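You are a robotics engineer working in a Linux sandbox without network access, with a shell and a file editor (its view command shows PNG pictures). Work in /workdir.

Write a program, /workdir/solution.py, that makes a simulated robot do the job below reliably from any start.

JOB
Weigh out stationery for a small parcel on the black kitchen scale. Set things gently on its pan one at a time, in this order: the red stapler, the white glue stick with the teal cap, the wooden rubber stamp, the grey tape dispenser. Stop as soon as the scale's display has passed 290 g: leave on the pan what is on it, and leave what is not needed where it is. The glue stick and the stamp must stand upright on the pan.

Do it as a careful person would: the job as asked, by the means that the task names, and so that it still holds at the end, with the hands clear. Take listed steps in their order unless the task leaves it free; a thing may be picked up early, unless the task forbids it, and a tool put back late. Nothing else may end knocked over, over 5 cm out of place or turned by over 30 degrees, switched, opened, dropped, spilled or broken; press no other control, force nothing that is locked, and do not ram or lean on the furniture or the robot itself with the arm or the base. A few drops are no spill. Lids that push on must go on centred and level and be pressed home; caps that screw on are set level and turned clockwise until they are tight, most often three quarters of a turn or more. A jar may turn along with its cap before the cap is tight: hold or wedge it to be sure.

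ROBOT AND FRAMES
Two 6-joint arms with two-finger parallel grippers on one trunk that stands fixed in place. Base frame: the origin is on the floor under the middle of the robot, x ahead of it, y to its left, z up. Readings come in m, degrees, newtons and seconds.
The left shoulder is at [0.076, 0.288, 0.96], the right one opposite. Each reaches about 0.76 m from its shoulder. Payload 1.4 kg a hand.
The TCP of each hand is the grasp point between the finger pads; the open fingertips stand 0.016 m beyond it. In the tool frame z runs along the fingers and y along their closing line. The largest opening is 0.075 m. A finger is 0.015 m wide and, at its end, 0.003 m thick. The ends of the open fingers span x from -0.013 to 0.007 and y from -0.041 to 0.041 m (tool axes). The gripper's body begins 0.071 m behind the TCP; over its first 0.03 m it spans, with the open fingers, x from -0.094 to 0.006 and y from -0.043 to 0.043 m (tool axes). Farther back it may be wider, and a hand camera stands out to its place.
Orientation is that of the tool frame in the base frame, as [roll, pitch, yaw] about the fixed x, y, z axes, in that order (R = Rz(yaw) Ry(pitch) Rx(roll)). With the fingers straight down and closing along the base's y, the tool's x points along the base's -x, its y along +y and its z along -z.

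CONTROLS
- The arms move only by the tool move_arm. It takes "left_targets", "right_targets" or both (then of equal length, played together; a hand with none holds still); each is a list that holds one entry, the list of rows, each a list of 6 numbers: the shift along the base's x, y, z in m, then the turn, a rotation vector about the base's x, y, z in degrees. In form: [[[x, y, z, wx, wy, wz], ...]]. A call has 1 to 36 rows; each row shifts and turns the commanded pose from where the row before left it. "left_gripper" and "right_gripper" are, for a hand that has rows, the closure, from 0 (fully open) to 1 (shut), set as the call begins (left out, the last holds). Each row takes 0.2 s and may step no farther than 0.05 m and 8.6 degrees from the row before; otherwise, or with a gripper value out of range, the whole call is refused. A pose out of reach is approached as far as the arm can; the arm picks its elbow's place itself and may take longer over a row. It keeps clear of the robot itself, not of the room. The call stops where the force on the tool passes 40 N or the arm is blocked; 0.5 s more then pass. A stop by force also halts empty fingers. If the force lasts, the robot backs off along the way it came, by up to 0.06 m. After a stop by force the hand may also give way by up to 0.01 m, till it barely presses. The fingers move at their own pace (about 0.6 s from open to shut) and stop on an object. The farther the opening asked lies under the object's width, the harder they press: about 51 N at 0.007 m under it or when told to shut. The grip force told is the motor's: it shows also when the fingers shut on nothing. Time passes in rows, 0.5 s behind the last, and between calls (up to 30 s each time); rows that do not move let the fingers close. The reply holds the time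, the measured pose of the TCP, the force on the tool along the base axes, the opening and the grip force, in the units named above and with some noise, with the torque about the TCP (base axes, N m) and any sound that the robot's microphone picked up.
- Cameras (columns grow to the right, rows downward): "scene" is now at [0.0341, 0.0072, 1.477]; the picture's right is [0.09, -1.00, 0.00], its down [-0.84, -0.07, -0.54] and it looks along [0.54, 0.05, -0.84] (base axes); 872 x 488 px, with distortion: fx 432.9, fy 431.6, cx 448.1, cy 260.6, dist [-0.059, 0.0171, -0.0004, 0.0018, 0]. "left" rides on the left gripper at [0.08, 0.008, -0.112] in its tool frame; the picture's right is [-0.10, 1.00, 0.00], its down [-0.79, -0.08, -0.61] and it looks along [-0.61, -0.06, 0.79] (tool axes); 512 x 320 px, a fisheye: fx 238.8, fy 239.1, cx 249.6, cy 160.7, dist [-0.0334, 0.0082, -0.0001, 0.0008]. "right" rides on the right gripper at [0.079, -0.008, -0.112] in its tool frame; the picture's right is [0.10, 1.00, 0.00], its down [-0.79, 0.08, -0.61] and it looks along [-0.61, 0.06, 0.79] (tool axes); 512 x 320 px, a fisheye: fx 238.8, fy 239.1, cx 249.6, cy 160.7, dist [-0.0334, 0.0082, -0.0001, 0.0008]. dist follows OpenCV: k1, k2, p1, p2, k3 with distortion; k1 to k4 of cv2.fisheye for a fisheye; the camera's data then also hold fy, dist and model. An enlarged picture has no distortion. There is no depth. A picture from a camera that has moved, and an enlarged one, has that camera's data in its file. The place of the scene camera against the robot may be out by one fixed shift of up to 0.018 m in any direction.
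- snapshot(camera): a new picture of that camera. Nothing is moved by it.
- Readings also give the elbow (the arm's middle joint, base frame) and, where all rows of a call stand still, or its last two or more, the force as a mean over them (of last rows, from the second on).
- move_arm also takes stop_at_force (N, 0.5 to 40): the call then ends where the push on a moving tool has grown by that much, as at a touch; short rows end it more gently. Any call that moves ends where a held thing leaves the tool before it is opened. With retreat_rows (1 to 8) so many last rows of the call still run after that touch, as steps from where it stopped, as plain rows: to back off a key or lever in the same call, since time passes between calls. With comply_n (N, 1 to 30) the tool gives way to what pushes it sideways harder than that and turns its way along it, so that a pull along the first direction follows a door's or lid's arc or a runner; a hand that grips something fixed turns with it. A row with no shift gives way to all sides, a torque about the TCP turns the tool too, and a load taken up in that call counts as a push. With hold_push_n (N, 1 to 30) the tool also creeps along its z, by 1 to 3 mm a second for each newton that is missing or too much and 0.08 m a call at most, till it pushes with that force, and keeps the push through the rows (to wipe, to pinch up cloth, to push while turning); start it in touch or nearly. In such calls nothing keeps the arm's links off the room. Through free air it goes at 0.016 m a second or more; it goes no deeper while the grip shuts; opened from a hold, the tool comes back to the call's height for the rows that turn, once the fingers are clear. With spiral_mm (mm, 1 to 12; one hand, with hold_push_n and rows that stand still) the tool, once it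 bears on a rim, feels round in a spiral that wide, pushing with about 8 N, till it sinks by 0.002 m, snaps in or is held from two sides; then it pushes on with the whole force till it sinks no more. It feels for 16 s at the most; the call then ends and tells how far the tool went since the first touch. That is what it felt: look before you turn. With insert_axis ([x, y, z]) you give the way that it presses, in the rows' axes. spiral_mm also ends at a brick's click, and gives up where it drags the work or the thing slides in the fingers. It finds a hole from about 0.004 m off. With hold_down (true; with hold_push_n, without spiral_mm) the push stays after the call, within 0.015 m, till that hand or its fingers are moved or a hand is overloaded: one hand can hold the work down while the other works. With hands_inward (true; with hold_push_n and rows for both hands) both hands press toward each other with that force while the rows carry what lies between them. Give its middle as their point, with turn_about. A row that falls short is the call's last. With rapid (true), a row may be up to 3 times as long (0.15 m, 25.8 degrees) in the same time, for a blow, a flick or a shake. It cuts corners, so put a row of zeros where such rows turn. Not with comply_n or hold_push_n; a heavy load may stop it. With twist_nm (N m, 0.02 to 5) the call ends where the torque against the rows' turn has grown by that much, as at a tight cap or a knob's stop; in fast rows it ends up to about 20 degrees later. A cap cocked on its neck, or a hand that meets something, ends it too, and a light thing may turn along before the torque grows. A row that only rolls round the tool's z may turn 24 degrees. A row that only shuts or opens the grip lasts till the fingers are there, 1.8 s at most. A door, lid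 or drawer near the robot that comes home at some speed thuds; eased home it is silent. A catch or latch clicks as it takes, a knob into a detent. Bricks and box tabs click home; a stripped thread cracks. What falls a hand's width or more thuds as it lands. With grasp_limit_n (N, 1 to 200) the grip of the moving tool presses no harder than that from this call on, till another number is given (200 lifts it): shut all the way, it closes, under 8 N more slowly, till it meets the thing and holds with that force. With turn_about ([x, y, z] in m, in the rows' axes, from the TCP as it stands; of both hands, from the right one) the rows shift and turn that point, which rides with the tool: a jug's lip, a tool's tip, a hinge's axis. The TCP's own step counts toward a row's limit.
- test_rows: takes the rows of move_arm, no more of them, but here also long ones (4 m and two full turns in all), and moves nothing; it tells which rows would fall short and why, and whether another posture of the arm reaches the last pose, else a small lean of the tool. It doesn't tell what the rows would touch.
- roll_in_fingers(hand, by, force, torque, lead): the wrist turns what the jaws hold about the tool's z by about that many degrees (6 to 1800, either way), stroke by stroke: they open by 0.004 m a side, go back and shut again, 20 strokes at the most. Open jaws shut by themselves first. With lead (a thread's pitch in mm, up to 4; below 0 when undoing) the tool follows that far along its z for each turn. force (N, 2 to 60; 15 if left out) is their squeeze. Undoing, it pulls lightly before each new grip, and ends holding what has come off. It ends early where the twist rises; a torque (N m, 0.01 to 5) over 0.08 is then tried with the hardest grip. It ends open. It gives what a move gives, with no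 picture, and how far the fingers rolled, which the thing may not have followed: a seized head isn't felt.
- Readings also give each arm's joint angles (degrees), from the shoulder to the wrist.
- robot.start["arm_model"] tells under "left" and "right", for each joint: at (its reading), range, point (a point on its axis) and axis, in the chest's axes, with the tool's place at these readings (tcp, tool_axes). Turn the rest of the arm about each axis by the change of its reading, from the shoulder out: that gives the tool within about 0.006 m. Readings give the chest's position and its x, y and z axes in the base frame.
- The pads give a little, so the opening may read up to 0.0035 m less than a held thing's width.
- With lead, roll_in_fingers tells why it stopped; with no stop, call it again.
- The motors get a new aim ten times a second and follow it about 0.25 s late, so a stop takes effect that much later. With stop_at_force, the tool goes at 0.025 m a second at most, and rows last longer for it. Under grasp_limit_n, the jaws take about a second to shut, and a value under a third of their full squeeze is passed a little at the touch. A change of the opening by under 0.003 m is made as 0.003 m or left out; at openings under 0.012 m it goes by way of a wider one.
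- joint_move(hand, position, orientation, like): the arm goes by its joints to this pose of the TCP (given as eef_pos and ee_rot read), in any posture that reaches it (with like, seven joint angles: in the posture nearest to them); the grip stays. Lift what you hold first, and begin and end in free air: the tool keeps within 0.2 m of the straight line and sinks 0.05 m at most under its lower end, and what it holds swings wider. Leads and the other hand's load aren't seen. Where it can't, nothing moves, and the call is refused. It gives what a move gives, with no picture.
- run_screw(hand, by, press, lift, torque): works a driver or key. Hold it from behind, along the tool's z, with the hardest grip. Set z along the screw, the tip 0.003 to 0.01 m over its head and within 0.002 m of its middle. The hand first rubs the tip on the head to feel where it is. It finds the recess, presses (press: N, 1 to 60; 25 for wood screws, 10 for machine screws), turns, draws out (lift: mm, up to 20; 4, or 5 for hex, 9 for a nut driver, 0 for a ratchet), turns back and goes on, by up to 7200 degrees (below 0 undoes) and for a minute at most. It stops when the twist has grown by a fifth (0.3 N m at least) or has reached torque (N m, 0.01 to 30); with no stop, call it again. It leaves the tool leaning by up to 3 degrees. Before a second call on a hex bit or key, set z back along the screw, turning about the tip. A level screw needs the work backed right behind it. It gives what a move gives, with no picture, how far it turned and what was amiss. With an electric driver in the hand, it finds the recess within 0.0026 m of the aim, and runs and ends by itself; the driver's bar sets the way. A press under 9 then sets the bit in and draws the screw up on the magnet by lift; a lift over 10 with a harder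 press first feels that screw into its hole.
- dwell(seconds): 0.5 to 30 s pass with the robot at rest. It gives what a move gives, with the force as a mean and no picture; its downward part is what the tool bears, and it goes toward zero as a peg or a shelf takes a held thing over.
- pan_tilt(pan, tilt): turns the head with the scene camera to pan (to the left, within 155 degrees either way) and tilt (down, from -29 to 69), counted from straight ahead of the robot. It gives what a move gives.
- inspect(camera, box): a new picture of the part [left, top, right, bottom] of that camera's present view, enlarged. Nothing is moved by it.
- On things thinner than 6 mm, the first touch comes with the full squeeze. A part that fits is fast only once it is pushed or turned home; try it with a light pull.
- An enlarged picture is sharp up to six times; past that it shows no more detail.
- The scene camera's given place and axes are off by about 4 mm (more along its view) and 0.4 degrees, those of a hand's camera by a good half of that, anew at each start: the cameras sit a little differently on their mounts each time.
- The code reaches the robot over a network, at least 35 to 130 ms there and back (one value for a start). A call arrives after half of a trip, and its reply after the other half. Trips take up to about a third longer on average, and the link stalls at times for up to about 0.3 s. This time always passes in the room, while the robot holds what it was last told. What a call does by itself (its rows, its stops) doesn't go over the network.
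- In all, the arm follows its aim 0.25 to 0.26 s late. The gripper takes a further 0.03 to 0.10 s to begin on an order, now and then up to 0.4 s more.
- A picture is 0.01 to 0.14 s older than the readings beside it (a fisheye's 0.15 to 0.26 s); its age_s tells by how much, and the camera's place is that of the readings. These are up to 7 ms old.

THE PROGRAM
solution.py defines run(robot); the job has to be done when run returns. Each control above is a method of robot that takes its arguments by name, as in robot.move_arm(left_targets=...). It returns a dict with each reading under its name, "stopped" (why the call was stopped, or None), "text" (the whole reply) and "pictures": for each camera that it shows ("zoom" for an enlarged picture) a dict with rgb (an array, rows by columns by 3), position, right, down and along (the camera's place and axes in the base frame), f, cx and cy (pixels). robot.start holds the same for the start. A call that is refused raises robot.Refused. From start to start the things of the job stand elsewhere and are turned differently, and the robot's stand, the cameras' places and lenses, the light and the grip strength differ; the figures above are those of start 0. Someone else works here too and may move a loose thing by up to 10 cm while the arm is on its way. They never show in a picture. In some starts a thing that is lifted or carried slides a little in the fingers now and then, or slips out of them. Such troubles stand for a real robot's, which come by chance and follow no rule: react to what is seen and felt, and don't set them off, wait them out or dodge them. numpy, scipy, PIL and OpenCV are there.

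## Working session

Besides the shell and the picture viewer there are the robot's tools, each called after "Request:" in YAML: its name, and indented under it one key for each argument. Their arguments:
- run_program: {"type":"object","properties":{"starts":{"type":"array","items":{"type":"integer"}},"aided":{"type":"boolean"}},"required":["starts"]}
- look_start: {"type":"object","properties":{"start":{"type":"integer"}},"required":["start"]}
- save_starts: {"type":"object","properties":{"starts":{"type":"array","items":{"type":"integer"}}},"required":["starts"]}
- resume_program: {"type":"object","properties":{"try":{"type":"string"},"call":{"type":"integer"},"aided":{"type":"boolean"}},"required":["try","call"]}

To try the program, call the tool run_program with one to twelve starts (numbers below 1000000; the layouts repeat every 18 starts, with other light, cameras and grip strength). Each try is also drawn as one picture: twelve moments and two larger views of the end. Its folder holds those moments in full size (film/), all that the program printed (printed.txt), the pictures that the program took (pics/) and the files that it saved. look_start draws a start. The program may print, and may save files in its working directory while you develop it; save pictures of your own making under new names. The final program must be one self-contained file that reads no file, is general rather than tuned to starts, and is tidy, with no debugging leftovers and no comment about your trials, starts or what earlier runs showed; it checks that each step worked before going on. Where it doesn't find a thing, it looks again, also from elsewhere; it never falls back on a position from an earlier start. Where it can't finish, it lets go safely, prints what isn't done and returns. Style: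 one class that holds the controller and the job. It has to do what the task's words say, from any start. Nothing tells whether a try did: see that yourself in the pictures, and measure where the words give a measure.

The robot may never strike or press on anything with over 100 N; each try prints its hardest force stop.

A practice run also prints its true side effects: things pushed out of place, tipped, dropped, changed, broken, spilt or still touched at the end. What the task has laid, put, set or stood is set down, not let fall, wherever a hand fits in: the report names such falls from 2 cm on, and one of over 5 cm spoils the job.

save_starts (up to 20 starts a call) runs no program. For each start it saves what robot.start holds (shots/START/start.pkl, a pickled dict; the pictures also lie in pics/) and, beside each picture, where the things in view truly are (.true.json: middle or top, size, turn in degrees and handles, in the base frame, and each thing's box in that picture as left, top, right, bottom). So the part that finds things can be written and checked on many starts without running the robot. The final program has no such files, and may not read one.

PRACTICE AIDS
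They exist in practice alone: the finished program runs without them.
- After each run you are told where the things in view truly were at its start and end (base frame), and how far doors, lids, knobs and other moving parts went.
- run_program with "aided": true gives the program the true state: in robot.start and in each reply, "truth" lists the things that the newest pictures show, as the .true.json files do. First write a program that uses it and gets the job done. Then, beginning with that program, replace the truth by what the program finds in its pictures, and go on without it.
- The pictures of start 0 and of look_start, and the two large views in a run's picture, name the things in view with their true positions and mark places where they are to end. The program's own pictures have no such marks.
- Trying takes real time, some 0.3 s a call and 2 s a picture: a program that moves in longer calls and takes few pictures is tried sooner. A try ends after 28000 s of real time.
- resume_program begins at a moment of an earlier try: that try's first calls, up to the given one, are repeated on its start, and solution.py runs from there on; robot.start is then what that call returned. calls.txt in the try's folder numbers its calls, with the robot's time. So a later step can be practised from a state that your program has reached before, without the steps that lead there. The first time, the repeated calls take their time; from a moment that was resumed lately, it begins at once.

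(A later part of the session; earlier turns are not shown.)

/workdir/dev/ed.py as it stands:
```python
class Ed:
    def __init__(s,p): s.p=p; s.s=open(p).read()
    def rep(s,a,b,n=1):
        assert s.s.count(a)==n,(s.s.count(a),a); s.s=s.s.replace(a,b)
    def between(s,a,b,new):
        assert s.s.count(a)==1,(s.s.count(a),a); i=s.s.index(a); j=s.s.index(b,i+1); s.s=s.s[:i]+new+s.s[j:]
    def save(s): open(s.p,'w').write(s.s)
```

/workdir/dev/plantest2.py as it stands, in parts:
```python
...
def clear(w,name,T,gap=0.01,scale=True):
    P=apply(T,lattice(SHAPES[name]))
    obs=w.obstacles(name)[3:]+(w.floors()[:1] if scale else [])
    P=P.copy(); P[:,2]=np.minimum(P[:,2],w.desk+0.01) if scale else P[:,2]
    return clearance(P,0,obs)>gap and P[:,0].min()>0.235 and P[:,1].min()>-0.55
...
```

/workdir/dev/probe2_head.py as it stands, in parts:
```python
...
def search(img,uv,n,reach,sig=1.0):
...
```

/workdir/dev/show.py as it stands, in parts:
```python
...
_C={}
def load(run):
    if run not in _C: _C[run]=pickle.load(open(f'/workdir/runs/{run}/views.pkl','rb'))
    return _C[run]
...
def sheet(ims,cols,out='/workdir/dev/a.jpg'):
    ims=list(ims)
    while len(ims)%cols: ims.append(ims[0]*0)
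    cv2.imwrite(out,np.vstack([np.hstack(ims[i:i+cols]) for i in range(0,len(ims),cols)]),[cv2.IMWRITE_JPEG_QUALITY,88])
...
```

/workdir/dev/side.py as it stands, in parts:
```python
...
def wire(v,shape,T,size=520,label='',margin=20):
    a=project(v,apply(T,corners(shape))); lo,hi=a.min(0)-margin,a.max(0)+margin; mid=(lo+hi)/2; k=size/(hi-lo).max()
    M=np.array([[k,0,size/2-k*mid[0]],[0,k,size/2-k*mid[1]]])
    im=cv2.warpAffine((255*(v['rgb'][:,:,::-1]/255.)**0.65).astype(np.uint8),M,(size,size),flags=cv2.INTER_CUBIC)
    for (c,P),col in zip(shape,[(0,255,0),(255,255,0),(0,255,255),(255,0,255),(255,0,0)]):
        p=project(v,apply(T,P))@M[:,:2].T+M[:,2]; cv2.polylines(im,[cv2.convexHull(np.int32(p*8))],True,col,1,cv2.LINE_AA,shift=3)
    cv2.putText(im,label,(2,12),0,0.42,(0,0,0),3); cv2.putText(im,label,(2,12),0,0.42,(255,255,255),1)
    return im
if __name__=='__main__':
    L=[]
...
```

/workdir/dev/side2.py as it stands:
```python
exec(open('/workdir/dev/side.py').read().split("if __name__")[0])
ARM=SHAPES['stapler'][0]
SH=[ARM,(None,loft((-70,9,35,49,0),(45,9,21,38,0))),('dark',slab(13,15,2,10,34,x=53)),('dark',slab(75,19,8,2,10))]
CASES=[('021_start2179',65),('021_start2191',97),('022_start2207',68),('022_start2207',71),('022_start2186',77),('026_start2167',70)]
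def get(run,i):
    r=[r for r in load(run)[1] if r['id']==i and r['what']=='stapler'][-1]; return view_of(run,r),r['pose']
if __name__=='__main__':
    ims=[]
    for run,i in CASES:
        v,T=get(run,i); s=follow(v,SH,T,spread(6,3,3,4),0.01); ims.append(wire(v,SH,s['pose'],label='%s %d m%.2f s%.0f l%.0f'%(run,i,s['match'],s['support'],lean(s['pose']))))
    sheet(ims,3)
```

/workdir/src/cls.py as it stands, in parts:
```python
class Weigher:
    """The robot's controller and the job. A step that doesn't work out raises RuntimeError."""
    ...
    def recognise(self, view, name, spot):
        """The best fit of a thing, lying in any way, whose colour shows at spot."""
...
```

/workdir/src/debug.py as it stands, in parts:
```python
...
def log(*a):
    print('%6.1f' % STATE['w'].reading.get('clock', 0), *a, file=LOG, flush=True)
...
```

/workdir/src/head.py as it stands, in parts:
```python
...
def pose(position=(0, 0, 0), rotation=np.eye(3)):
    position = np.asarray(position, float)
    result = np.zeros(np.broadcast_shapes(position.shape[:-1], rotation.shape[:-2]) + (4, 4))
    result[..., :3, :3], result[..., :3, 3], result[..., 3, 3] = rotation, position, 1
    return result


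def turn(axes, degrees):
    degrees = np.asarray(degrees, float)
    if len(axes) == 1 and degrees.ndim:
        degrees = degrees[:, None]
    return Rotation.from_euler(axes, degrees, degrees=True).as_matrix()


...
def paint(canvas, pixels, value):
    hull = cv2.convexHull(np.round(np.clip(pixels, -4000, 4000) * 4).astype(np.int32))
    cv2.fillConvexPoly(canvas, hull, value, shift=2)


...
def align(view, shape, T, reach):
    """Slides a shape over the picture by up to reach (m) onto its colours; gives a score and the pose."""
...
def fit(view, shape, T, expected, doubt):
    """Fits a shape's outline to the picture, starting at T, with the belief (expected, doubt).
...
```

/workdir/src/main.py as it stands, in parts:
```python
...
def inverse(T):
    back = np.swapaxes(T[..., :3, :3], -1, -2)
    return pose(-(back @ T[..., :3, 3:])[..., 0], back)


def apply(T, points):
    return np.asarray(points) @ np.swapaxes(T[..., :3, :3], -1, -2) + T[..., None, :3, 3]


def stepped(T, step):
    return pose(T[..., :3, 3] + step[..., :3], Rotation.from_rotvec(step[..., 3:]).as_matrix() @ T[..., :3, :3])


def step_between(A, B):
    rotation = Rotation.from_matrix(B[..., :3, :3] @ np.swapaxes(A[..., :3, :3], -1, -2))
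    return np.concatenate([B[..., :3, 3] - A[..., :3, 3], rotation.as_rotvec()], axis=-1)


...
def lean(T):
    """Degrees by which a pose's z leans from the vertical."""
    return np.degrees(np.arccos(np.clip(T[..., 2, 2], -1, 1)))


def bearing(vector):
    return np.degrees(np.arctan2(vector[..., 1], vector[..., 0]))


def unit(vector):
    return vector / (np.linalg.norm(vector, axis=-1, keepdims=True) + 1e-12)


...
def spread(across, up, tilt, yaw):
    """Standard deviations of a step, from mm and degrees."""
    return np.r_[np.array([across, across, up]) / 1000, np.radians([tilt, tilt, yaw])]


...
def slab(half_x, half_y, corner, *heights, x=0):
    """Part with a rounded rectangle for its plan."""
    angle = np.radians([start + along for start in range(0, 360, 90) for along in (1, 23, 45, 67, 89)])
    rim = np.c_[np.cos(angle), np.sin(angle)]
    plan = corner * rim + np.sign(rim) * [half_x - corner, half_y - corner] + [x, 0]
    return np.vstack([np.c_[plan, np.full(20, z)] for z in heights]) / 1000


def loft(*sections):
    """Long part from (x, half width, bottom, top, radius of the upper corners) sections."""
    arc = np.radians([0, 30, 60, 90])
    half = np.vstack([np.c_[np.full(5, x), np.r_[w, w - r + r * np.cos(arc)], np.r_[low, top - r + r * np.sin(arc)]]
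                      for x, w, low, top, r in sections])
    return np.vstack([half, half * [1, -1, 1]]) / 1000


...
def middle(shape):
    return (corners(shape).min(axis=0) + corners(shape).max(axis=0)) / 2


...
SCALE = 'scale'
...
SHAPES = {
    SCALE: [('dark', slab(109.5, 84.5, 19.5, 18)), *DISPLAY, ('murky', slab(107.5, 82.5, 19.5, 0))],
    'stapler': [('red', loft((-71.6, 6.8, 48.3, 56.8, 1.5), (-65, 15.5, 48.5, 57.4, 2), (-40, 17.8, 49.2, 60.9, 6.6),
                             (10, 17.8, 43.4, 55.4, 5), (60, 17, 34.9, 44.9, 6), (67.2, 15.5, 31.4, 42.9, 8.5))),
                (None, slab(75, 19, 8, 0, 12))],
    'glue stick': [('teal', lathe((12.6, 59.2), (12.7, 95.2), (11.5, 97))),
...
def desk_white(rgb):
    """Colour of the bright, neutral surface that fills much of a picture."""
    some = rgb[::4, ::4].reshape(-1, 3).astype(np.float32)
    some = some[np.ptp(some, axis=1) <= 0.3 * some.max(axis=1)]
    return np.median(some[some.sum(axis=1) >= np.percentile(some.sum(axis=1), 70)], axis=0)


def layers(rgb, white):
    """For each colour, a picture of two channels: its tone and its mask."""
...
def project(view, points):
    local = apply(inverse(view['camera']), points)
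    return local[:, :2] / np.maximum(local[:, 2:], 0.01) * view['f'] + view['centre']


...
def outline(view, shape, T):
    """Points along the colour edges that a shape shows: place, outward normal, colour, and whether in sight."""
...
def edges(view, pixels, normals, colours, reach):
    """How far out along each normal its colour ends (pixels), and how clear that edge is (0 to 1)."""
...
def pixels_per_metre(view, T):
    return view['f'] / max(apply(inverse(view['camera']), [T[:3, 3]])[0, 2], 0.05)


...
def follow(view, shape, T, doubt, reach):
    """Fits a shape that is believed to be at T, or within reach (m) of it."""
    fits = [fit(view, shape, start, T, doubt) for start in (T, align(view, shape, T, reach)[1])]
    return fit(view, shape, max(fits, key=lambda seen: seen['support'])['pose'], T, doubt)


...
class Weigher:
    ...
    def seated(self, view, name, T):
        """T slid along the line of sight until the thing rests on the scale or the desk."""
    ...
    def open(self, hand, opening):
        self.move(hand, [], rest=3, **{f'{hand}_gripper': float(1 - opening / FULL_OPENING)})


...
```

View /workdir/dev/a.jpg

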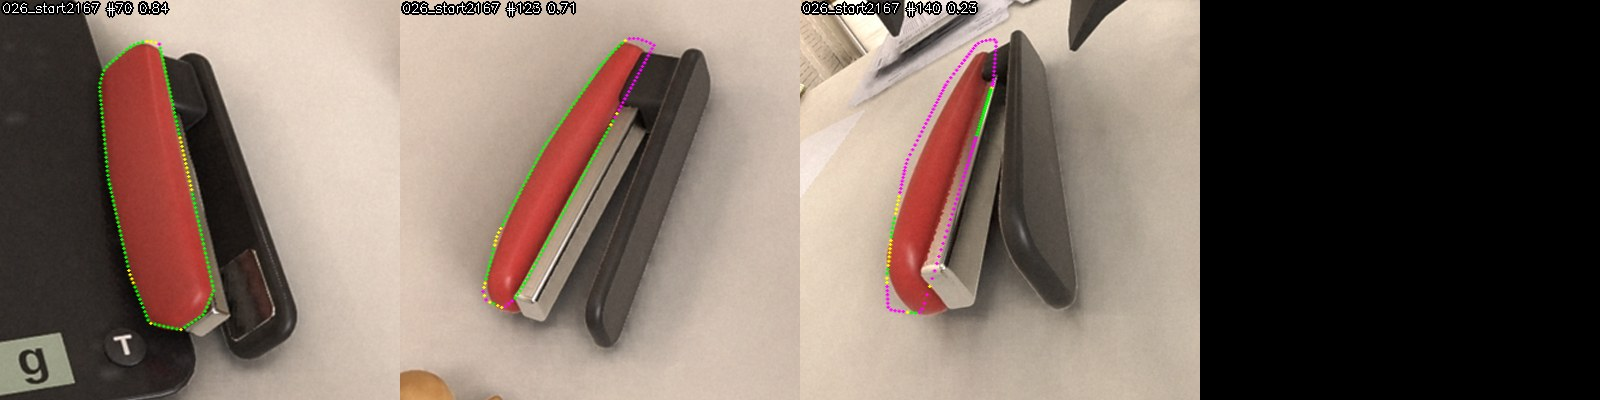

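```bash
cd /workdir; sed -i '1s/split("if __name__")/split("\\nif __name__")/' dev/side2.py dev/side.py; python3 dev/side2.py
```

```text
(no output)
```

View /workdir/dev/a.jpg

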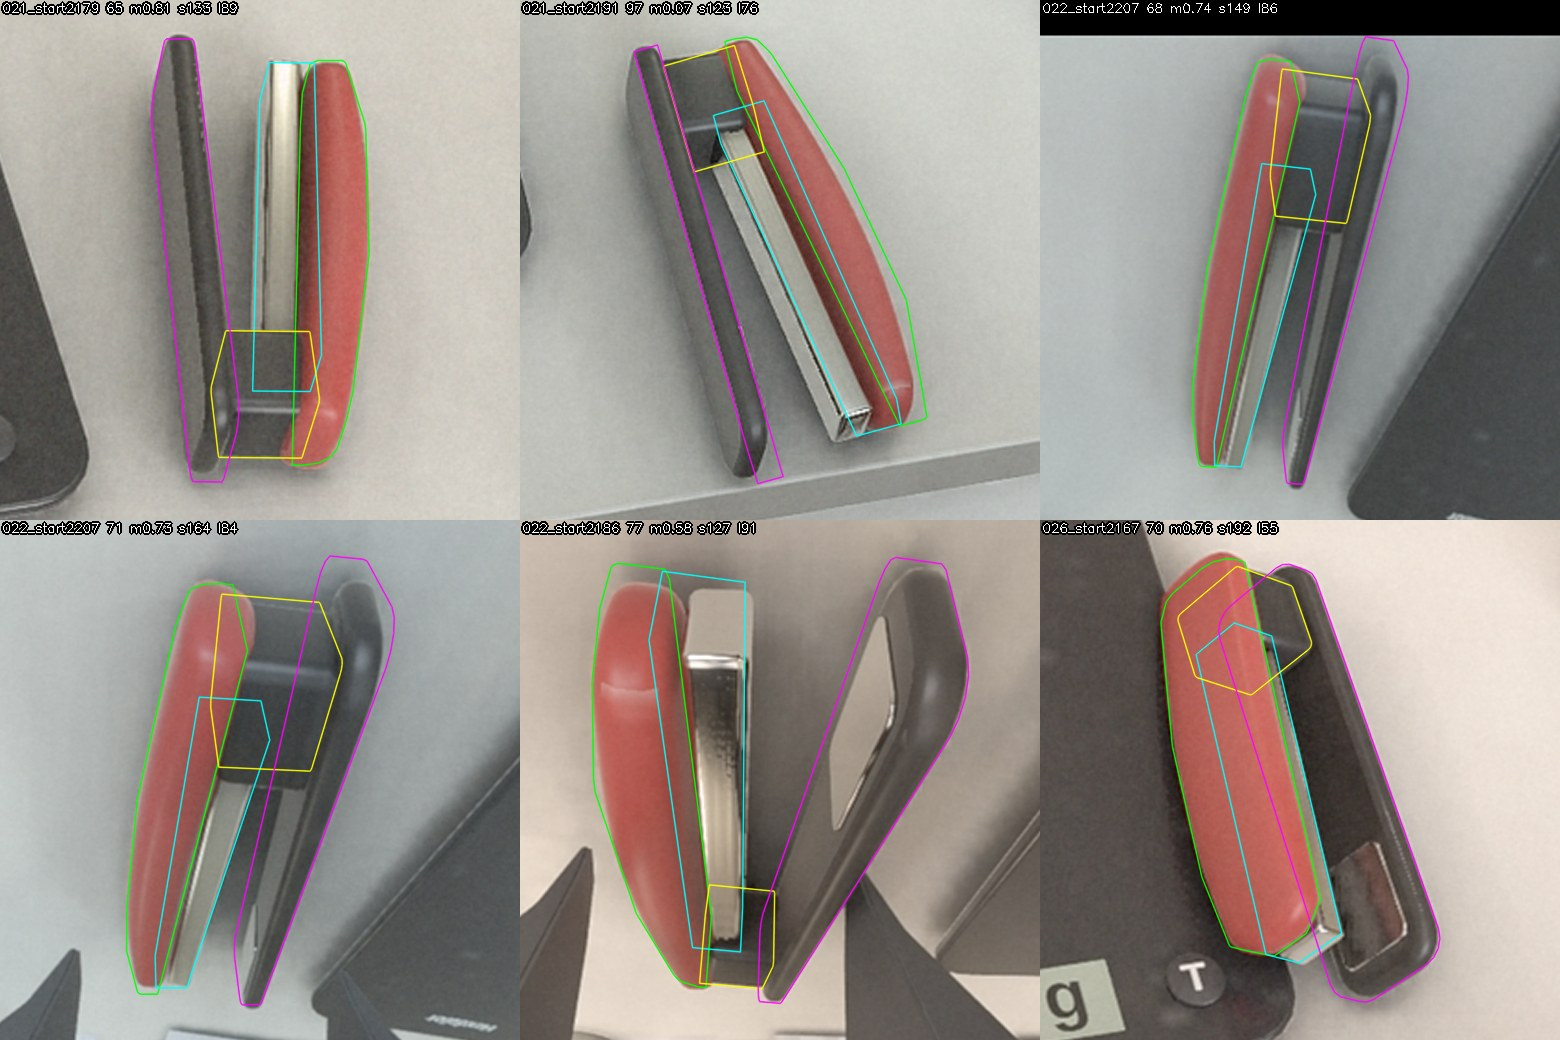

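```bash
cd /workdir; cat > dev/collect.py <<'E'
exec(open('/workdir/dev/side.py').read().split("\nif __name__")[0])
import re
out=[]
for f in sorted(glob.glob('runs/02[1256]*/views.pkl')+glob.glob('runs/018*/views.pkl')):
    run=f.split('/')[1]; log=open(f'runs/{run}/log.txt').read().split('\n'); V,R=load(run)
    for k,l in enumerate(log):
        m=re.search(r'(?:recognise #(\d+) stapler|fit #(\d+) \w+ stapler)',l)
        if not m or k+1>=len(log): continue
        t=re.search(r'(?:find stapler|spot \(.*\)) vs truth \[(.*?)\] yaw (\S+) tilt (\S+)',log[k+1])
        if not t: continue
        i=int(m.group(1) or m.group(2)); r=[r for r in R if r['id']==i and r['what']=='stapler'][-1]
        out.append(dict(run=run,id=i,name=V[i]['name'],tilt=float(t.group(3)),dyaw=float(t.group(2)),dxy=np.array(t.group(1).split(),float),pose=r['pose'],camera=r['camera'],free=r['free'],spot=r.get('spot'),T=r.get('T'),
            view={k:x for k,x in V[i].items() if k!='robot'}))
    _C.clear()
pickle.dump(out,open('dev/stapler_views.pkl','wb'))
import collections
print(collections.Counter((o['name']=='scene',int(round(o['tilt']/15)*15)) for o in out))
E
python3 dev/collect.py; ls -la dev/stapler_views.pkl
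```

```text
Counter({(False, 0): 118, (False, 90): 70, (True, 0): 41, (True, 90): 21, (False, 15): 12, (False, 60): 8, (True, 15): 4, (False, 45): 4, (True, 60): 3, (True, 45): 1})
-rw-r--r-- 1 agent agent 113693797 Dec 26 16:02 dev/stapler_views.pkl
```

```bash
cd /workdir; cat > dev/shapefit.py <<'E'
exec(open('/workdir/dev/side.py').read().split("\nif __name__")[0])
from scipy.optimize import least_squares
from scipy.sparse import lil_matrix
D=pickle.load(open('dev/stapler_views.pkl','rb'))
def vw(o):
    v=dict(o['view']); v['rgb']=cv2.imdecode(v['rgb'],1); L=layers(v['rgb'],desk_white(v['rgb'])); v['layers']={k:L[k] for k in ('red','dark')}
    v['camera']=o['camera']; v['free']=cv2.imdecode(o['free'],-1).astype('f')/1000; return v
def loft2(*sections):
    arc=np.radians([0,30,60,90]); out=[]
    for x,w,low,top,r,q in sections:
        out.append(np.c_[np.full(8,x),np.r_[w-q+q*np.cos(arc),w-r+r*np.cos(arc)],np.r_[low+q-q*np.sin(arc),top-r+r*np.sin(arc)]])
    half=np.vstack(out); return np.vstack([half,half*[1,-1,1]])/1000
P0=np.r_[np.ravel([(-71.6,6.8,48.3,56.8,1.5,1),(-65,15.5,48.5,57.4,2,1),(-40,17.8,49.2,60.9,6.6,1),(10,17.8,43.4,55.4,5,1),(45,17.4,37.5,48.5,5,1),(60,17,34.9,44.9,5,1),(67.2,13,31.4,41,5,1)]),
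   75,19,9,3.5,7,10,2.5,1]
def shape(p):
    hx,hy,c,z1,z2,z3,a,z0=p[-8:]
    return [('red',loft2(*p[:-8].reshape(-1,6))),(None,loft((-69,9,34,46,0),(45,9,20,34,0))),('dark',slab(13,14.5,2,10,30,x=53)),
            ('dark',np.vstack([slab(hx,hy,c,z1,z2),slab(hx-a,hy-a,c-a,z0,z3)]))]
def hull_dist(pix,pts):
    h=pix[cv2.convexHull(pix.astype(np.float32),returnPoints=False).ravel()]; s=np.roll(h,-1,0)-h; n=unit(s[:,::-1]*[1,-1])
    return (pts@n.T-(h*n).sum(1)).max(1)
if __name__=='__main__':
    rng=np.random.default_rng(0); sel=[]
    for cond,n in [(lambda o:o['name']=='scene' and o['tilt']<2,10),(lambda o:o['name']!='scene' and o['tilt']<2,14),(lambda o:o['name']=='scene' and o['tilt']>80,8),
                   (lambda o:o['name']!='scene' and o['tilt']>80,16),(lambda o:35<o['tilt']<70,10)]:
        c=[o for o in D if cond(o) and abs(lean(o['pose'])-o['tilt'])<8 and abs(o['dyaw'])<6]; sel+=[c[k] for k in rng.permutation(len(c))[:n]]
    del D
    V=[vw(o) for o in sel]; T0=[o['pose'] for o in sel]; Ts=list(T0); p=P0.copy()
    sd=[spread(10,2,0.7,5) if o['tilt']<2 else spread(10,3,2,5) for o in sel]
    for it,reach in enumerate((9,6,4,3)):
        sh=shape(p); data=[]
        for k,v in enumerate(V):
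            if it==0: Ts[k]=follow(v,sh,T0[k],sd[k]*[1,1,.5,.3,.3,1],0.008)['pose']
            d=[]
            for part in (0,3):
                s2=[(c if j==part else 'murky' if c==sh[part][0] else None,P) for j,(c,P) in enumerate(sh)]
                pl,n,c,ok=outline(v,s2,Ts[k]); pl,n,c=pl[ok],n[ok],c[ok]
                if len(pl)<3: continue
                uv=project(v,pl); off,cl=edges(v,uv,n,c,reach); g=cl>0.4
                d.append((part,(uv+off[:,None]*n)[g],1/np.hypot(0.4,0.0003*pixels_per_metre(v,Ts[k]))))
            data.append(d)
        def res(x):
            sh=shape(x[:len(p)]); st=x[len(p):].reshape(-1,6); r=[(x[:len(p)]-P0)/3*0.5]
            for k,v in enumerate(V):
                T=stepped(Ts[k],st[k]/1000); r.append(step_between(T0[k],T)/sd[k]*1.0)
                r+=[hull_dist(project(v,apply(T,sh[part][1])),pts)*w for part,pts,w in data[k]]
            return np.concatenate(r)
        x0=np.r_[p,np.zeros(6*len(V))]; n=len(res(x0)); S=lil_matrix((n,len(x0)),dtype=int); S[:,:len(p)]=1; row=len(p)
        for k in range(len(V)):
            m=6+sum(len(pts) for _,pts,_ in data[k]); S[row:row+m,len(p)+6*k:len(p)+6*k+6]=1; row+=m
        sol=least_squares(res,x0,jac_sparsity=S.tocsr(),loss='cauchy',f_scale=1.5,diff_step=None,max_nfev=15,x_scale='jac')
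        p=sol.x[:len(p)]; Ts=[stepped(T,s/1000) for T,s in zip(Ts,sol.x[len(p):].reshape(-1,6))]
        print(it,n,np.median(abs(res(x0))).round(3),np.median(abs(sol.fun)).round(3),flush=True)
    print(p[:-8].reshape(-1,6),p[-8:]); pickle.dump((p,Ts,[(o['run'],o['id']) for o in sel]),open('dev/shape_p.pkl','wb'))
    print('mean shift in own frame',np.mean([(inverse(a)@b)[:3,3] for a,b in zip(T0[:24],Ts[:24])],0)*1000)
    ks=[0,11,24,25,26,33,34,35,36,48,50,52]
    sheet([wire(V[k],shape(p),Ts[k],400,'%s %d l%.0f'%(sel[k]['run'],sel[k]['id'],lean(Ts[k]))) for k in ks],4)
E
time python3 dev/shapefit.py
```

```text
0 11185 1.088 0.576
1 10701 0.551 0.475
2 10502 0.467 0.44
3 10345 0.417 0.421
[[-70.3   6.2  46.9  56.4   1.7  -0.4]
 [-63.9  15.8  47.   58.2   3.4   1.6]
 [-29.9  18.2  49.3  60.2   6.8   0.3]
 [ 11.3  17.8  44.2  56.    6.7   1.7]
 [ 45.1  17.2  37.7  48.7   5.8   1.3]
 [ 63.8  16.6  33.6  43.9   5.2  -0. ]
 [ 67.6  10.1  30.5  43.1   2.   -0.3]] [73.9 18.7 12.8  6.3  8.3  8.4  2.4  1.2]
mean shift in own frame [-0.9  0.1  0.2]
real	0m42.075s
user	0m47.826s
sys	0m0.428s
```

View /workdir/dev/a.jpg

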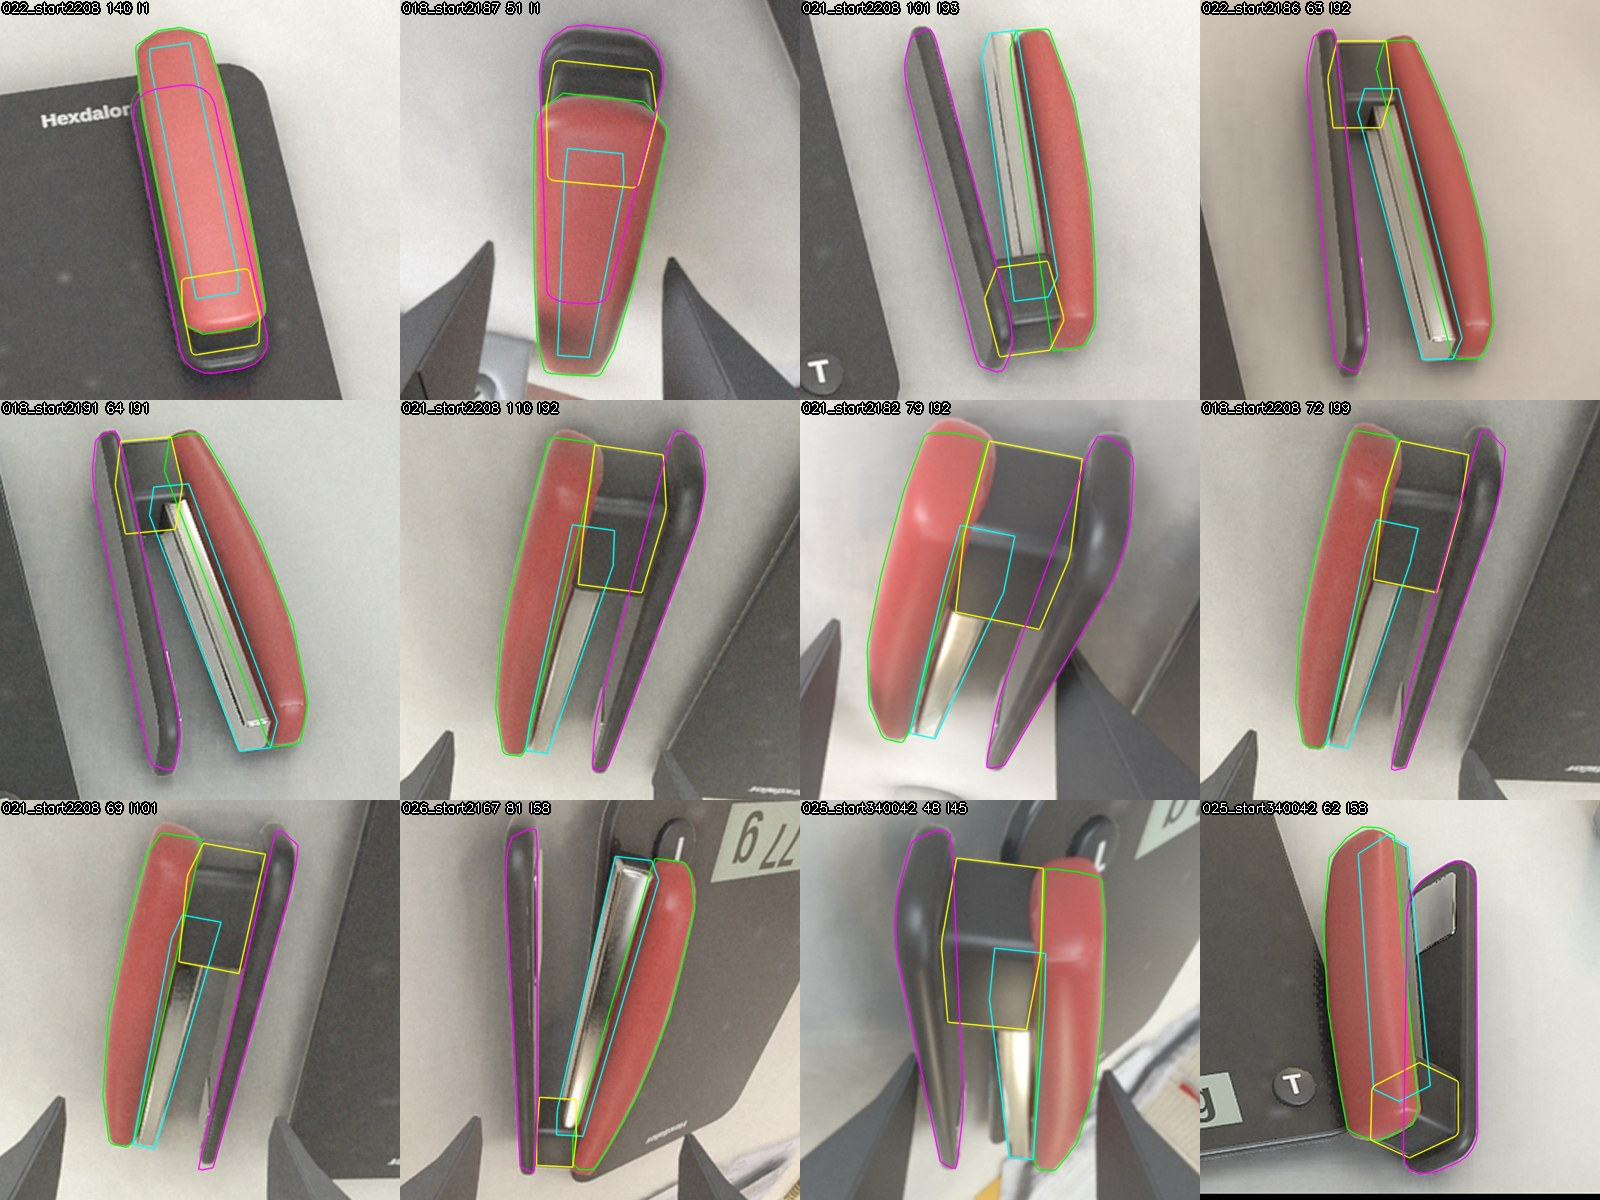

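```bash
cd /workdir; cat > dev/shapeeval.py <<'E'
exec(open('/workdir/dev/side.py').read().split("\nif __name__")[0]); exec(open('/workdir/src/cls.py').read())
import time
D=pickle.load(open('dev/stapler_views.pkl','rb'))
def vw(o):
    v=dict(o['view']); v['rgb']=cv2.imdecode(v['rgb'],1); v['layers']=layers(v['rgb'],desk_white(v['rgb']))
    v['camera']=o['camera']; v['free']=cv2.imdecode(o['free'],-1).astype('f')/1000; return v
ARM=('red',loft((-70.5,6.2,47,56.4,1.7),(-64,15.6,47.3,58.2,3.4),(-30,18.2,49.3,60.2,6.8),(11,17.8,44.4,56,6.7),(45,17.2,37.7,48.7,5.8),(64,16.6,33.6,43.9,5.2),(68.3,10,30.5,42.5,2)))
BASE=np.vstack([slab(74.3,18.7,12.5,5.5,8.7),slab(71.5,15.8,10,0)])
MAG=(None,loft((-69,9,34.5,46,0),(45,9,20.5,34,0)))
OLD=[('red', loft((-71.6, 6.8, 48.3, 56.8, 1.5), (-65, 15.5, 48.5, 57.4, 2), (-40, 17.8, 49.2, 60.9, 6.6),(10, 17.8, 43.4, 55.4, 5), (60, 17, 34.9, 44.9, 6), (67.2, 15.5, 31.4, 42.9, 8.5))),(None, slab(75, 19, 8, 0, 12))]
VAR={'old':OLD,'none':[ARM,MAG,(None,slab(13,14.5,2,9,31,x=53)),(None,BASE)],'dark':[ARM,MAG,('dark',slab(13,14.5,2,9,31,x=53)),('dark',BASE)],'cur':SHAPES['stapler']}
w=Weigher.__new__(Weigher); w.lost=set(); w.held=None
def err(o,T): return o['dxy']+1000*(apply(T,[[0,0,.016]])[0]-apply(o['pose'],[middle(OLD)])[0])[:2]
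mode,names=sys.argv[1],sys.argv[2:]
rows={n:[] for n in names}
for o in D:
    if (o['name']=='scene')!=(mode=='scene') or o['run']=='026_start2167' and o['id']>150: continue
    v=vw(o); w.poses=dict(v['poses']); w.desk=v['desk']
    if SCALE not in w.poses: continue
    for n in names:
        SHAPES['stapler']=VAR[n]; t=time.time()
        if o['spot'] is not None: s=w.recognise(v,'stapler',o['spot'])
        else:
            if abs(lean(o['T'])-o['tilt'])>12: continue
            s=follow(v,VAR[n],o['T'],spread(4,1,0.2,3) if o['tilt']>38 else spread(8,4,1,4),0.02)
        T=s['pose']; dy=(o['dyaw']+bearing(T[:3,0])-bearing(o['pose'][:3,0])+180)%360-180
        rows[n].append((o['tilt'],s['match'],lean(T)-o['tilt'],dy,*err(o,T),time.time()-t))
        if abs(lean(T)-o['tilt'])>7 or abs(dy)>6 or s['match']<0.5: print(n,o['run'],o['id'],np.array(rows[n][-1]),'m%.2f'%s['match'])
for n in names:
    r=np.array(rows[n])
    for lo,hi in ((-1,3),(3,35),(35,75),(75,120)):
        q=r[(r[:,0]>lo)&(r[:,0]<=hi)]
        if len(q): print(n,lo,hi,len(q),'match min %.2f mean %.2f'%(q[:,1].min(),q[:,1].mean()),'mean',q[:,2:].mean(0),'sd',q[:,2:6].std(0))
E
(python3 dev/shapeeval.py scene old none dark > dev/o1.txt 2>&1 & python3 dev/shapeeval.py hand old none dark > dev/o2.txt 2>&1; wait); cat dev/o1.txt dev/o2.txt | cut -c1-140
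```

```text
old 018_start2163 70 [ 20.    0.5  44.8 175.2  10.3 -44.9   1.6] m0.49
none 018_start2163 70 [20.   0.7 70.   1.4 26.3  7.2  1.7] m0.67
dark 018_start2163 70 [20.   0.6 70.  -1.   7.6  3.1  2.9] m0.61
old 018_start2182 105 [ 91.    0.6 -37.5   1.6  -4.7   5.7   1.5] m0.61
old 018_start2191 64 [ 91.    0.7 -26.6  -3.5  -7.4   1.7   1.3] m0.68
none 018_start2191 64 [ 91.    0.7 -26.1  -2.8  -5.3   1.    1.5] m0.69
old 018_start2191 131 [ 91.    0.6 -26.7  -3.   -4.4   0.9   1.3] m0.64
old 018_start2208 63 [ 91.    0.6 -25.8 162.9  -4.5   3.4   1.3] m0.56
old 021_start2182 66 [  91.     0.4  -26.   110.1  -34.2 -123.3    1.3] m0.38
none 021_start2182 66 [ 91.    0.4 -46.  110.  -38.5 -94.7   1.4] m0.42
dark 021_start2182 66 [ 91.    0.2 -90.9  15.8  -8.4  22.7   2.2] m0.25
old 021_start2191 65 [  91.     0.4  -46.1  -72.1  -29.4 -134.3    1.4] m0.37
none 021_start2191 65 [  91.     0.4  -46.   -72.3  -25.8 -137.2    1.4] m0.38
dark 021_start2191 65 [  91.     0.4  -46.1  -72.1  -26.1 -155.2    2.3] m0.40
old 021_start2191 97 [ 91.    0.7 -34.5  -1.   -2.6   1.3   1.3] m0.69
none 022_start2184 63 [16.   0.8 74.1 -4.9 15.8  7.8  1.4] m0.79
dark 022_start2184 63 [16.   0.8 74.  -5.2 16.   7.7  2.3] m0.79
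none 022_start2186 63 [ 91.    0.7 -26.   -1.3  -5.4   2.2   1.5] m0.72
old 022_start2193 61 [ 20.    0.8   2.6 174.   12.   -3.1   1.5] m0.76
none 022_start2193 61 [20.   0.7 70.   1.4 22.1  7.3  1.4] m0.70
dark 022_start2193 61 [ 20.    0.5 -19.8 168.   -2.2 -14.1   2.3] m0.50
old 022_start2202 62 [ 17.    0.5  48.    6.2  27.5 -38.1   1.3] m0.48
none 022_start2202 62 [17.   0.8 73.  -4.2 16.6  8.6  1.4] m0.79
dark 022_start2202 62 [17.   0.7 73.  -7.7  0.9  1.   2.1] m0.67
old 022_start2207 63 [ 91.    0.5 -35.8 161.7 -10.    2.1   1.4] m0.55
old 026_start2167 123 [ 91.    0.7 -36.1   2.   -6.2  -0.8   1.3] m0.71
none 026_start2167 123 [ 91.    0.7 -35.2   1.8  -5.2   0.5   1.4] m0.72
old -1 3 41 match min 0.81 mean 0.91 mean [ 0.1  0.1 -1.9  0.9  1.4] sd [0.1 0.3 3.2 1.5]
old 3 35 4 match min 0.48 mean 0.65 mean [ 23.6  89.1  15.4 -21.9   1.4] sd [22.9 85.5  7.  19.8]
old 35 75 4 match min 0.60 mean 0.78 mean [-1.8 -0.2 -1.6 -0.3  1.4] sd [3.  0.4 3.1 1.3]
old 75 120 16 match min 0.37 mean 0.63 mean [-18.2  22.5  -6.8 -14.6   1.4] sd [17.5 62.2  9.9 43.2]
none -1 3 41 match min 0.85 mean 0.94 mean [ 0.1  0.1 -1.3  0.8  1.4] sd [0.1 0.3 2.4 1.4]
none 3 35 4 match min 0.67 mean 0.74 mean [71.8 -1.6 20.2  7.7  1.5] sd [1.8 3.  4.3 0.6]
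none 35 75 4 match min 0.68 mean 0.81 mean [-1.7 -0.2  0.4 -1.2  1.5] sd [2.8 0.6 2.4 0.9]
none 75 120 16 match min 0.38 mean 0.81 mean [-11.9   2.2  -6.  -13.    1.5] sd [16.9 32.9 10.3 39.6]
dark -1 3 41 match min 0.85 mean 0.93 mean [ 0.4  0.1 -1.   0.6  2.3] sd [0.2 0.3 2.3 1.4]
dark 3 35 4 match min 0.50 mean 0.64 mean [49.3 38.5  5.6 -0.5  2.4] sd [39.9 74.8  7.   8.2]
dark 35 75 4 match min 0.67 mean 0.79 mean [ 0.7  0.1  1.  -1.4  2.4] sd [2.2 0.1 1.8 0.7]
dark 75 120 16 match min 0.25 mean 0.77 mean [-9.2 -3.6 -1.6 -7.6  2.3] sd [23.8 18.1  6.8 38.5]
old 018_start2163 80 [ 20.    0.9   6.3 175.   10.2   2.7   0. ] m0.90
none 018_start2163 80 [ 20.    0.9   6.3 175.2   9.    2.4   0. ] m0.88
dark 018_start2163 80 [ 20.    0.9   6.2 175.4   9.3   2.6   0. ] m0.87
old 018_start2163 82 [ 20.    0.7   7.  175.    6.4   3.    0. ] m0.72
none 018_start2163 82 [ 20.    0.7   6.9 175.1   5.1   2.6   0. ] m0.71
dark 018_start2163 82 [ 20.    0.7   6.5 175.4   4.5   2.4   0. ] m0.69
old 018_start2163 84 [ 20.    0.7   7.7 175.    6.    3.4   0. ] m0.65
none 018_start2163 84 [ 20.    0.6   7.6 175.    5.3   3.1   0. ] m0.62
dark 018_start2163 84 [ 20.    0.6   7.9 174.7   5.    3.3   0. ] m0.62
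old 018_start2179 79 [91.   0.5 -0.2 -1.7 -9.3  4.2  0. ] m0.47
dark 018_start2191 77 [91.   0.5  4.9  0.5 -0.2  0.9  0. ] m0.45
dark 018_start2191 87 [91.   0.2  4.9  0.9 -7.9  0.4  0. ] m0.23
old 018_start2191 90 [91.   0.5  4.8  1.3 -0.4  2.4  0. ] m0.49
old 018_start2191 107 [91.   0.4  4.9 -2.4  3.2 -0.6  0. ] m0.39
old 018_start2191 136 [  91.     0.6   -6.  -166.    -7.1    0.4    0. ] m0.65
none 018_start2191 136 [  91.     0.7   -6.  -166.4   -5.6    0.3    0. ] m0.73
dark 018_start2191 136 [  91.     0.7   -6.  -166.4   -5.6    0.3    0. ] m0.74
old 018_start2191 139 [  91.     0.5   -6.1 -166.6   -6.6   -0.     0. ] m0.47
none 018_start2191 139 [  91.     0.6   -6.1 -167.2   -6.9   -0.3    0. ] m0.58
dark 018_start2191 139 [  91.     0.6   -6.1 -167.1   -6.9   -0.2    0. ] m0.57
old 018_start2191 142 [  91.     0.5   -6.1 -168.   -10.3   -0.1    0. ] m0.54
none 018_start2191 142 [  91.     0.5   -6.1 -167.2  -11.6    0.6    0. ] m0.47
dark 018_start2191 142 [  91.     0.4   -6.1 -167.   -11.8    0.6    0. ] m0.44
old 018_start2208 74 [ 91.    0.4   4.4  -0.3 -13.7   5.7   0. ] m0.39
dark 018_start2208 74 [91.   0.3  4.5  2.3 -3.9  2.6  0. ] m0.29
dark 018_start2208 86 [ 91.    0.5   4.5   0.2 -20.6   7.3   0. ] m0.45
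old 021_start2179 71 [91.   0.5  0.   0.  -2.8  1.8  0. ] m0.49
old 021_start2182 74 [91.   0.5 -1.4  0.  -3.   0.9  0. ] m0.49
old 021_start2182 77 [91.   0.7 -8.8 -1.  -0.2  0.8  1.8] m0.73
none 021_start2182 77 [ 91.    0.6  -2.1 165.1   4.4  -0.9   1.8] m0.64
dark 021_start2182 79 [ 91.    0.6  -1.2 164.8   3.6   1.6   2.4] m0.57
old 021_start2182 81 [91.   0.5 -0.7 -2.  -7.   2.7  0. ] m0.46
old 021_start2191 74 [91.   0.5 -1.9  0.   2.5  0.2  0. ] m0.48
old 021_start2191 102 [91.   0.5 -8.   1.   1.9 -0.4  0. ] m0.51
none 021_start2191 102 [91.   0.6 -8.   0.9  0.8 -0.5  0. ] m0.58
dark 021_start2191 102 [91.   0.6 -8.   0.9  0.9 -0.6  0. ] m0.58
old 021_start2191 104 [91.   0.5 -8.   0.   2.1 -0.5  0. ] m0.46
none 021_start2191 104 [91.   0.5 -8.   0.   0.9 -0.5  0. ] m0.52
dark 021_start2191 104 [91.   0.5 -7.9 -0.2  1.7 -1.1  0. ] m0.48
old 021_start2191 106 [91.   0.5 -8.   1.  -1.4  3.2  0. ] m0.48
none 021_start2191 106 [91.   0.7 -8.   0.7 -2.5  2.9  0. ] m0.65
dark 021_start2191 106 [91.   0.7 -7.9  0.1  0.1  1.2  0. ] m0.67
old 021_start2191 108 [91.   0.5 -7.9  1.  -1.3  4.   0. ] m0.51
none 021_start2191 108 [91.   0.7 -7.9  0.8 -1.9  3.2  0. ] m0.72
dark 021_start2191 108 [91.   0.7 -7.9  0.2 -0.2  1.9  0. ] m0.68
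old 021_start2208 107 [91.   0.5 -0.2  1.  -2.5  0.7  0. ] m0.47
none 021_start2208 110 [ 91.    0.7  -1.8 166.1   3.8   1.5   1.6] m0.67
dark 021_start2208 113 [91.   0.5 -2.1  1.1 -0.3  1.6  0. ] m0.47
dark 021_start2208 115 [91.   0.5 -2.1  1.1  0.6  1.4  0. ] m0.47
old 022_start2186 74 [91.   0.5 -1.8  1.   4.   2.1  0. ] m0.47
old 022_start2193 69 [ 20.    0.7   2.9 176.    7.2   0.7   0. ] m0.73
none 022_start2193 69 [ 20.    0.7   2.9 176.1   5.8   0.3   0. ] m0.72
dark 022_start2193 69 [ 20.    0.7   3.2 176.1   5.5   0.8   0. ] m0.71
old 022_start2193 72 [ 20.    0.7   4.4 176.    6.5   2.2   0. ] m0.72
none 022_start2193 72 [ 20.    0.7   4.3 176.1   5.2   1.8   0. ] m0.69
dark 022_start2193 72 [ 20.    0.7   4.9 176.    4.6   2.4   0. ] m0.68
old 022_start2193 74 [ 20.    0.7   5.5 176.    7.3   2.8   0. ] m0.70
none 022_start2193 74 [ 20.    0.7   5.2 176.    6.2   2.4   0. ] m0.67
dark 022_start2193 74 [ 20.    0.6   6.5 176.    3.1   2.6   0. ] m0.59
dark 022_start2207 73 [91.   0.5 -6.7 -1.5 -1.2  1.7  0. ] m0.47
old -1 3 118 match min 0.66 mean 0.84 mean [ 0.6  0.  -1.2  0.2  0. ] sd [0.3 0.3 2.8 2.3]
old 3 35 12 match min 0.65 mean 0.80 mean [ 2.3 87.7  5.5  2.9  0. ] sd [ 3.5 87.8  2.1  1. ]
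old 35 75 12 match min 0.52 mean 0.63 mean [-0.3  0.3  0.6  1.5  0. ] sd [2.  0.5 3.  2.1]
old 75 120 59 match min 0.39 mean 0.56 mean [-0.2 -8.8 -3.9  2.3  0.2] sd [ 4.9 36.6  7.3  2.3]
none -1 3 118 match min 0.67 mean 0.88 mean [ 0.6  0.1 -0.9  0.2  0. ] sd [0.3 0.3 2.2 1.9]
none 3 35 12 match min 0.62 mean 0.78 mean [ 2.3 87.7  4.6  2.6  0. ] sd [ 3.5 87.8  2.   1. ]
none 35 75 12 match min 0.60 mean 0.77 mean [-0.3  0.1 -0.4  0.7  0. ] sd [1.9 0.6 2.1 1.3]
none 75 120 59 match min 0.47 mean 0.71 mean [-0.1 -3.1 -2.8  2.3  0.2] sd [ 4.7 48.3  6.9  2.3]
dark -1 3 118 match min 0.59 mean 0.85 mean [ 1.1  0.1 -0.9  0.   0. ] sd [1.  0.4 1.9 1.7]
dark 3 35 12 match min 0.59 mean 0.77 mean [ 2.8 87.7  4.2  2.8  0. ] sd [ 3.3 87.9  2.   0.9]
dark 35 75 12 match min 0.51 mean 0.72 mean [-0.3  0.2  2.1  1.9  0. ] sd [2.  0.6 1.5 1.1]
dark 75 120 59 match min 0.23 mean 0.63 mean [-0.1 -5.7 -1.2  1.4  0.2] sd [ 4.7 42.9  5.8  2. ]
```

```bash
cd /workdir; python3 - <<'E'
exec(open('dev/ed.py').read())
h=Ed('src/head.py')
h.between("    'stapler': [('red', loft(","    'glue stick': [('teal'","""    'stapler': [('red', loft((-70.5, 6.2, 47, 56.4, 1.7), (-64, 15.6, 47.3, 58.2, 3.4), (-30, 18.2, 49.3, 60.2, 6.8),
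                             (11, 17.8, 44.4, 56, 6.7), (45, 17.2, 37.7, 48.7, 5.8), (64, 16.6, 33.6, 43.9, 5.2),
                             (68.3, 10, 30.5, 42.5, 2))),
                (None, loft((-69, 9, 34.5, 46, 0), (45, 9, 20.5, 34, 0))), ('black', slab(13, 14.5, 2, 9, 31, x=53)),
                ('black', np.vstack([slab(74.3, 18.7, 12.5, 5.5, 8.7), slab(71.5, 15.8, 10, 0)]))],
""")
h.save()
E
cat > dev/cands.py <<'E'
src=open('/workdir/dev/shapeeval.py').read().split("mode,names=")[0]; exec(src)
def regions(v,shape,T):
    eye=apply(inverse(T),[v['camera'][:3,3]])[0,2]
    parts=sorted(shape,key=lambda part:-max(part[1][:,2].min()-eye,eye-part[1][:,2].max(),0))
    lab=np.zeros(v['free'].shape,np.uint8)
    for c,P in parts: paint(lab,project(v,apply(T,P)),{'red':1,'black':2,None:3}[c])
    ok=v['free']>np.linalg.norm(T[:3,3]-v['camera'][:3,3])-0.02
    R=v['layers']['red'][...,1]; near=cv2.dilate(lab,np.ones((25,25)))>0
    iou=(R*(lab==1))[ok].sum()/(np.maximum(R*near,lab==1)[ok].sum()+1)
    K=(-v['layers']['dark'][...,0]<0.2)&(R<0.5)
    return iou,(K[(lab==2)&ok].sum()+50)/(((lab==2)&ok).sum()+50),((lab==2)&ok).sum()/max(1,((lab==1)&ok).sum())
part=int(sys.argv[1]); out=[]; shape=SHAPES['stapler']; dk=VAR['dark']
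sel=[o for o in D if o['spot'] is not None and not (o['run']=='026_start2167' and o['id']>150)]
for o in sel[part::2]:
    v=vw(o); w.poses=dict(v['poses']); w.desk=v['desk']
    if SCALE not in w.poses: continue
    C=[]; reach=0.5*np.ptp(shape[0][1],axis=0).max()+0.015
    for roll in (0,20,-20,45,-45,55,-55,65,-65,90,-90):
        rot=turn('z',np.arange(0,360,10))@turn('x',roll)
        G=[align(v,shape,w.seated(v,'stapler',pose(o['spot']-R@middle(shape[:1]),R)),reach) for R in rot]
        for _,T in sorted(G,key=lambda g:-g[0])[:4]:
            s=follow(v,shape,w.seated(v,'stapler',T),spread(15,2,.7,10),0.01)
            a=follow(v,shape,s['pose'],spread(10,6,10,10),0.01); a=follow(v,shape,w.seated(v,'stapler',a['pose']),spread(10,3,10,10),0.01)
            for kind,q in (('t',s),('a',a)):
                T=q['pose']; dy=(o['dyaw']+bearing(T[:3,0])-bearing(o['pose'][:3,0])+180)%360-180
                d=fit(v,dk,T,T,spread(.7,.5,.3,.3))
                C.append(dict(roll=roll,kind=kind,m=q['match'],s=q['support'],vis=q['visible'],sd=d['support'],reg=regions(v,shape,T),lean=lean(T),dy=dy,e=err(o,T),T=T))
    out.append(dict(run=o['run'],id=o['id'],name=o['name'],tilt=o['tilt'],C=C,poses=w.poses))
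pickle.dump(out,open(f'dev/cands{part}.pkl','wb'))
E
(python3 dev/cands.py 0 & python3 dev/cands.py 1; wait) 2>&1 | tail
```

```text
(no output)
```

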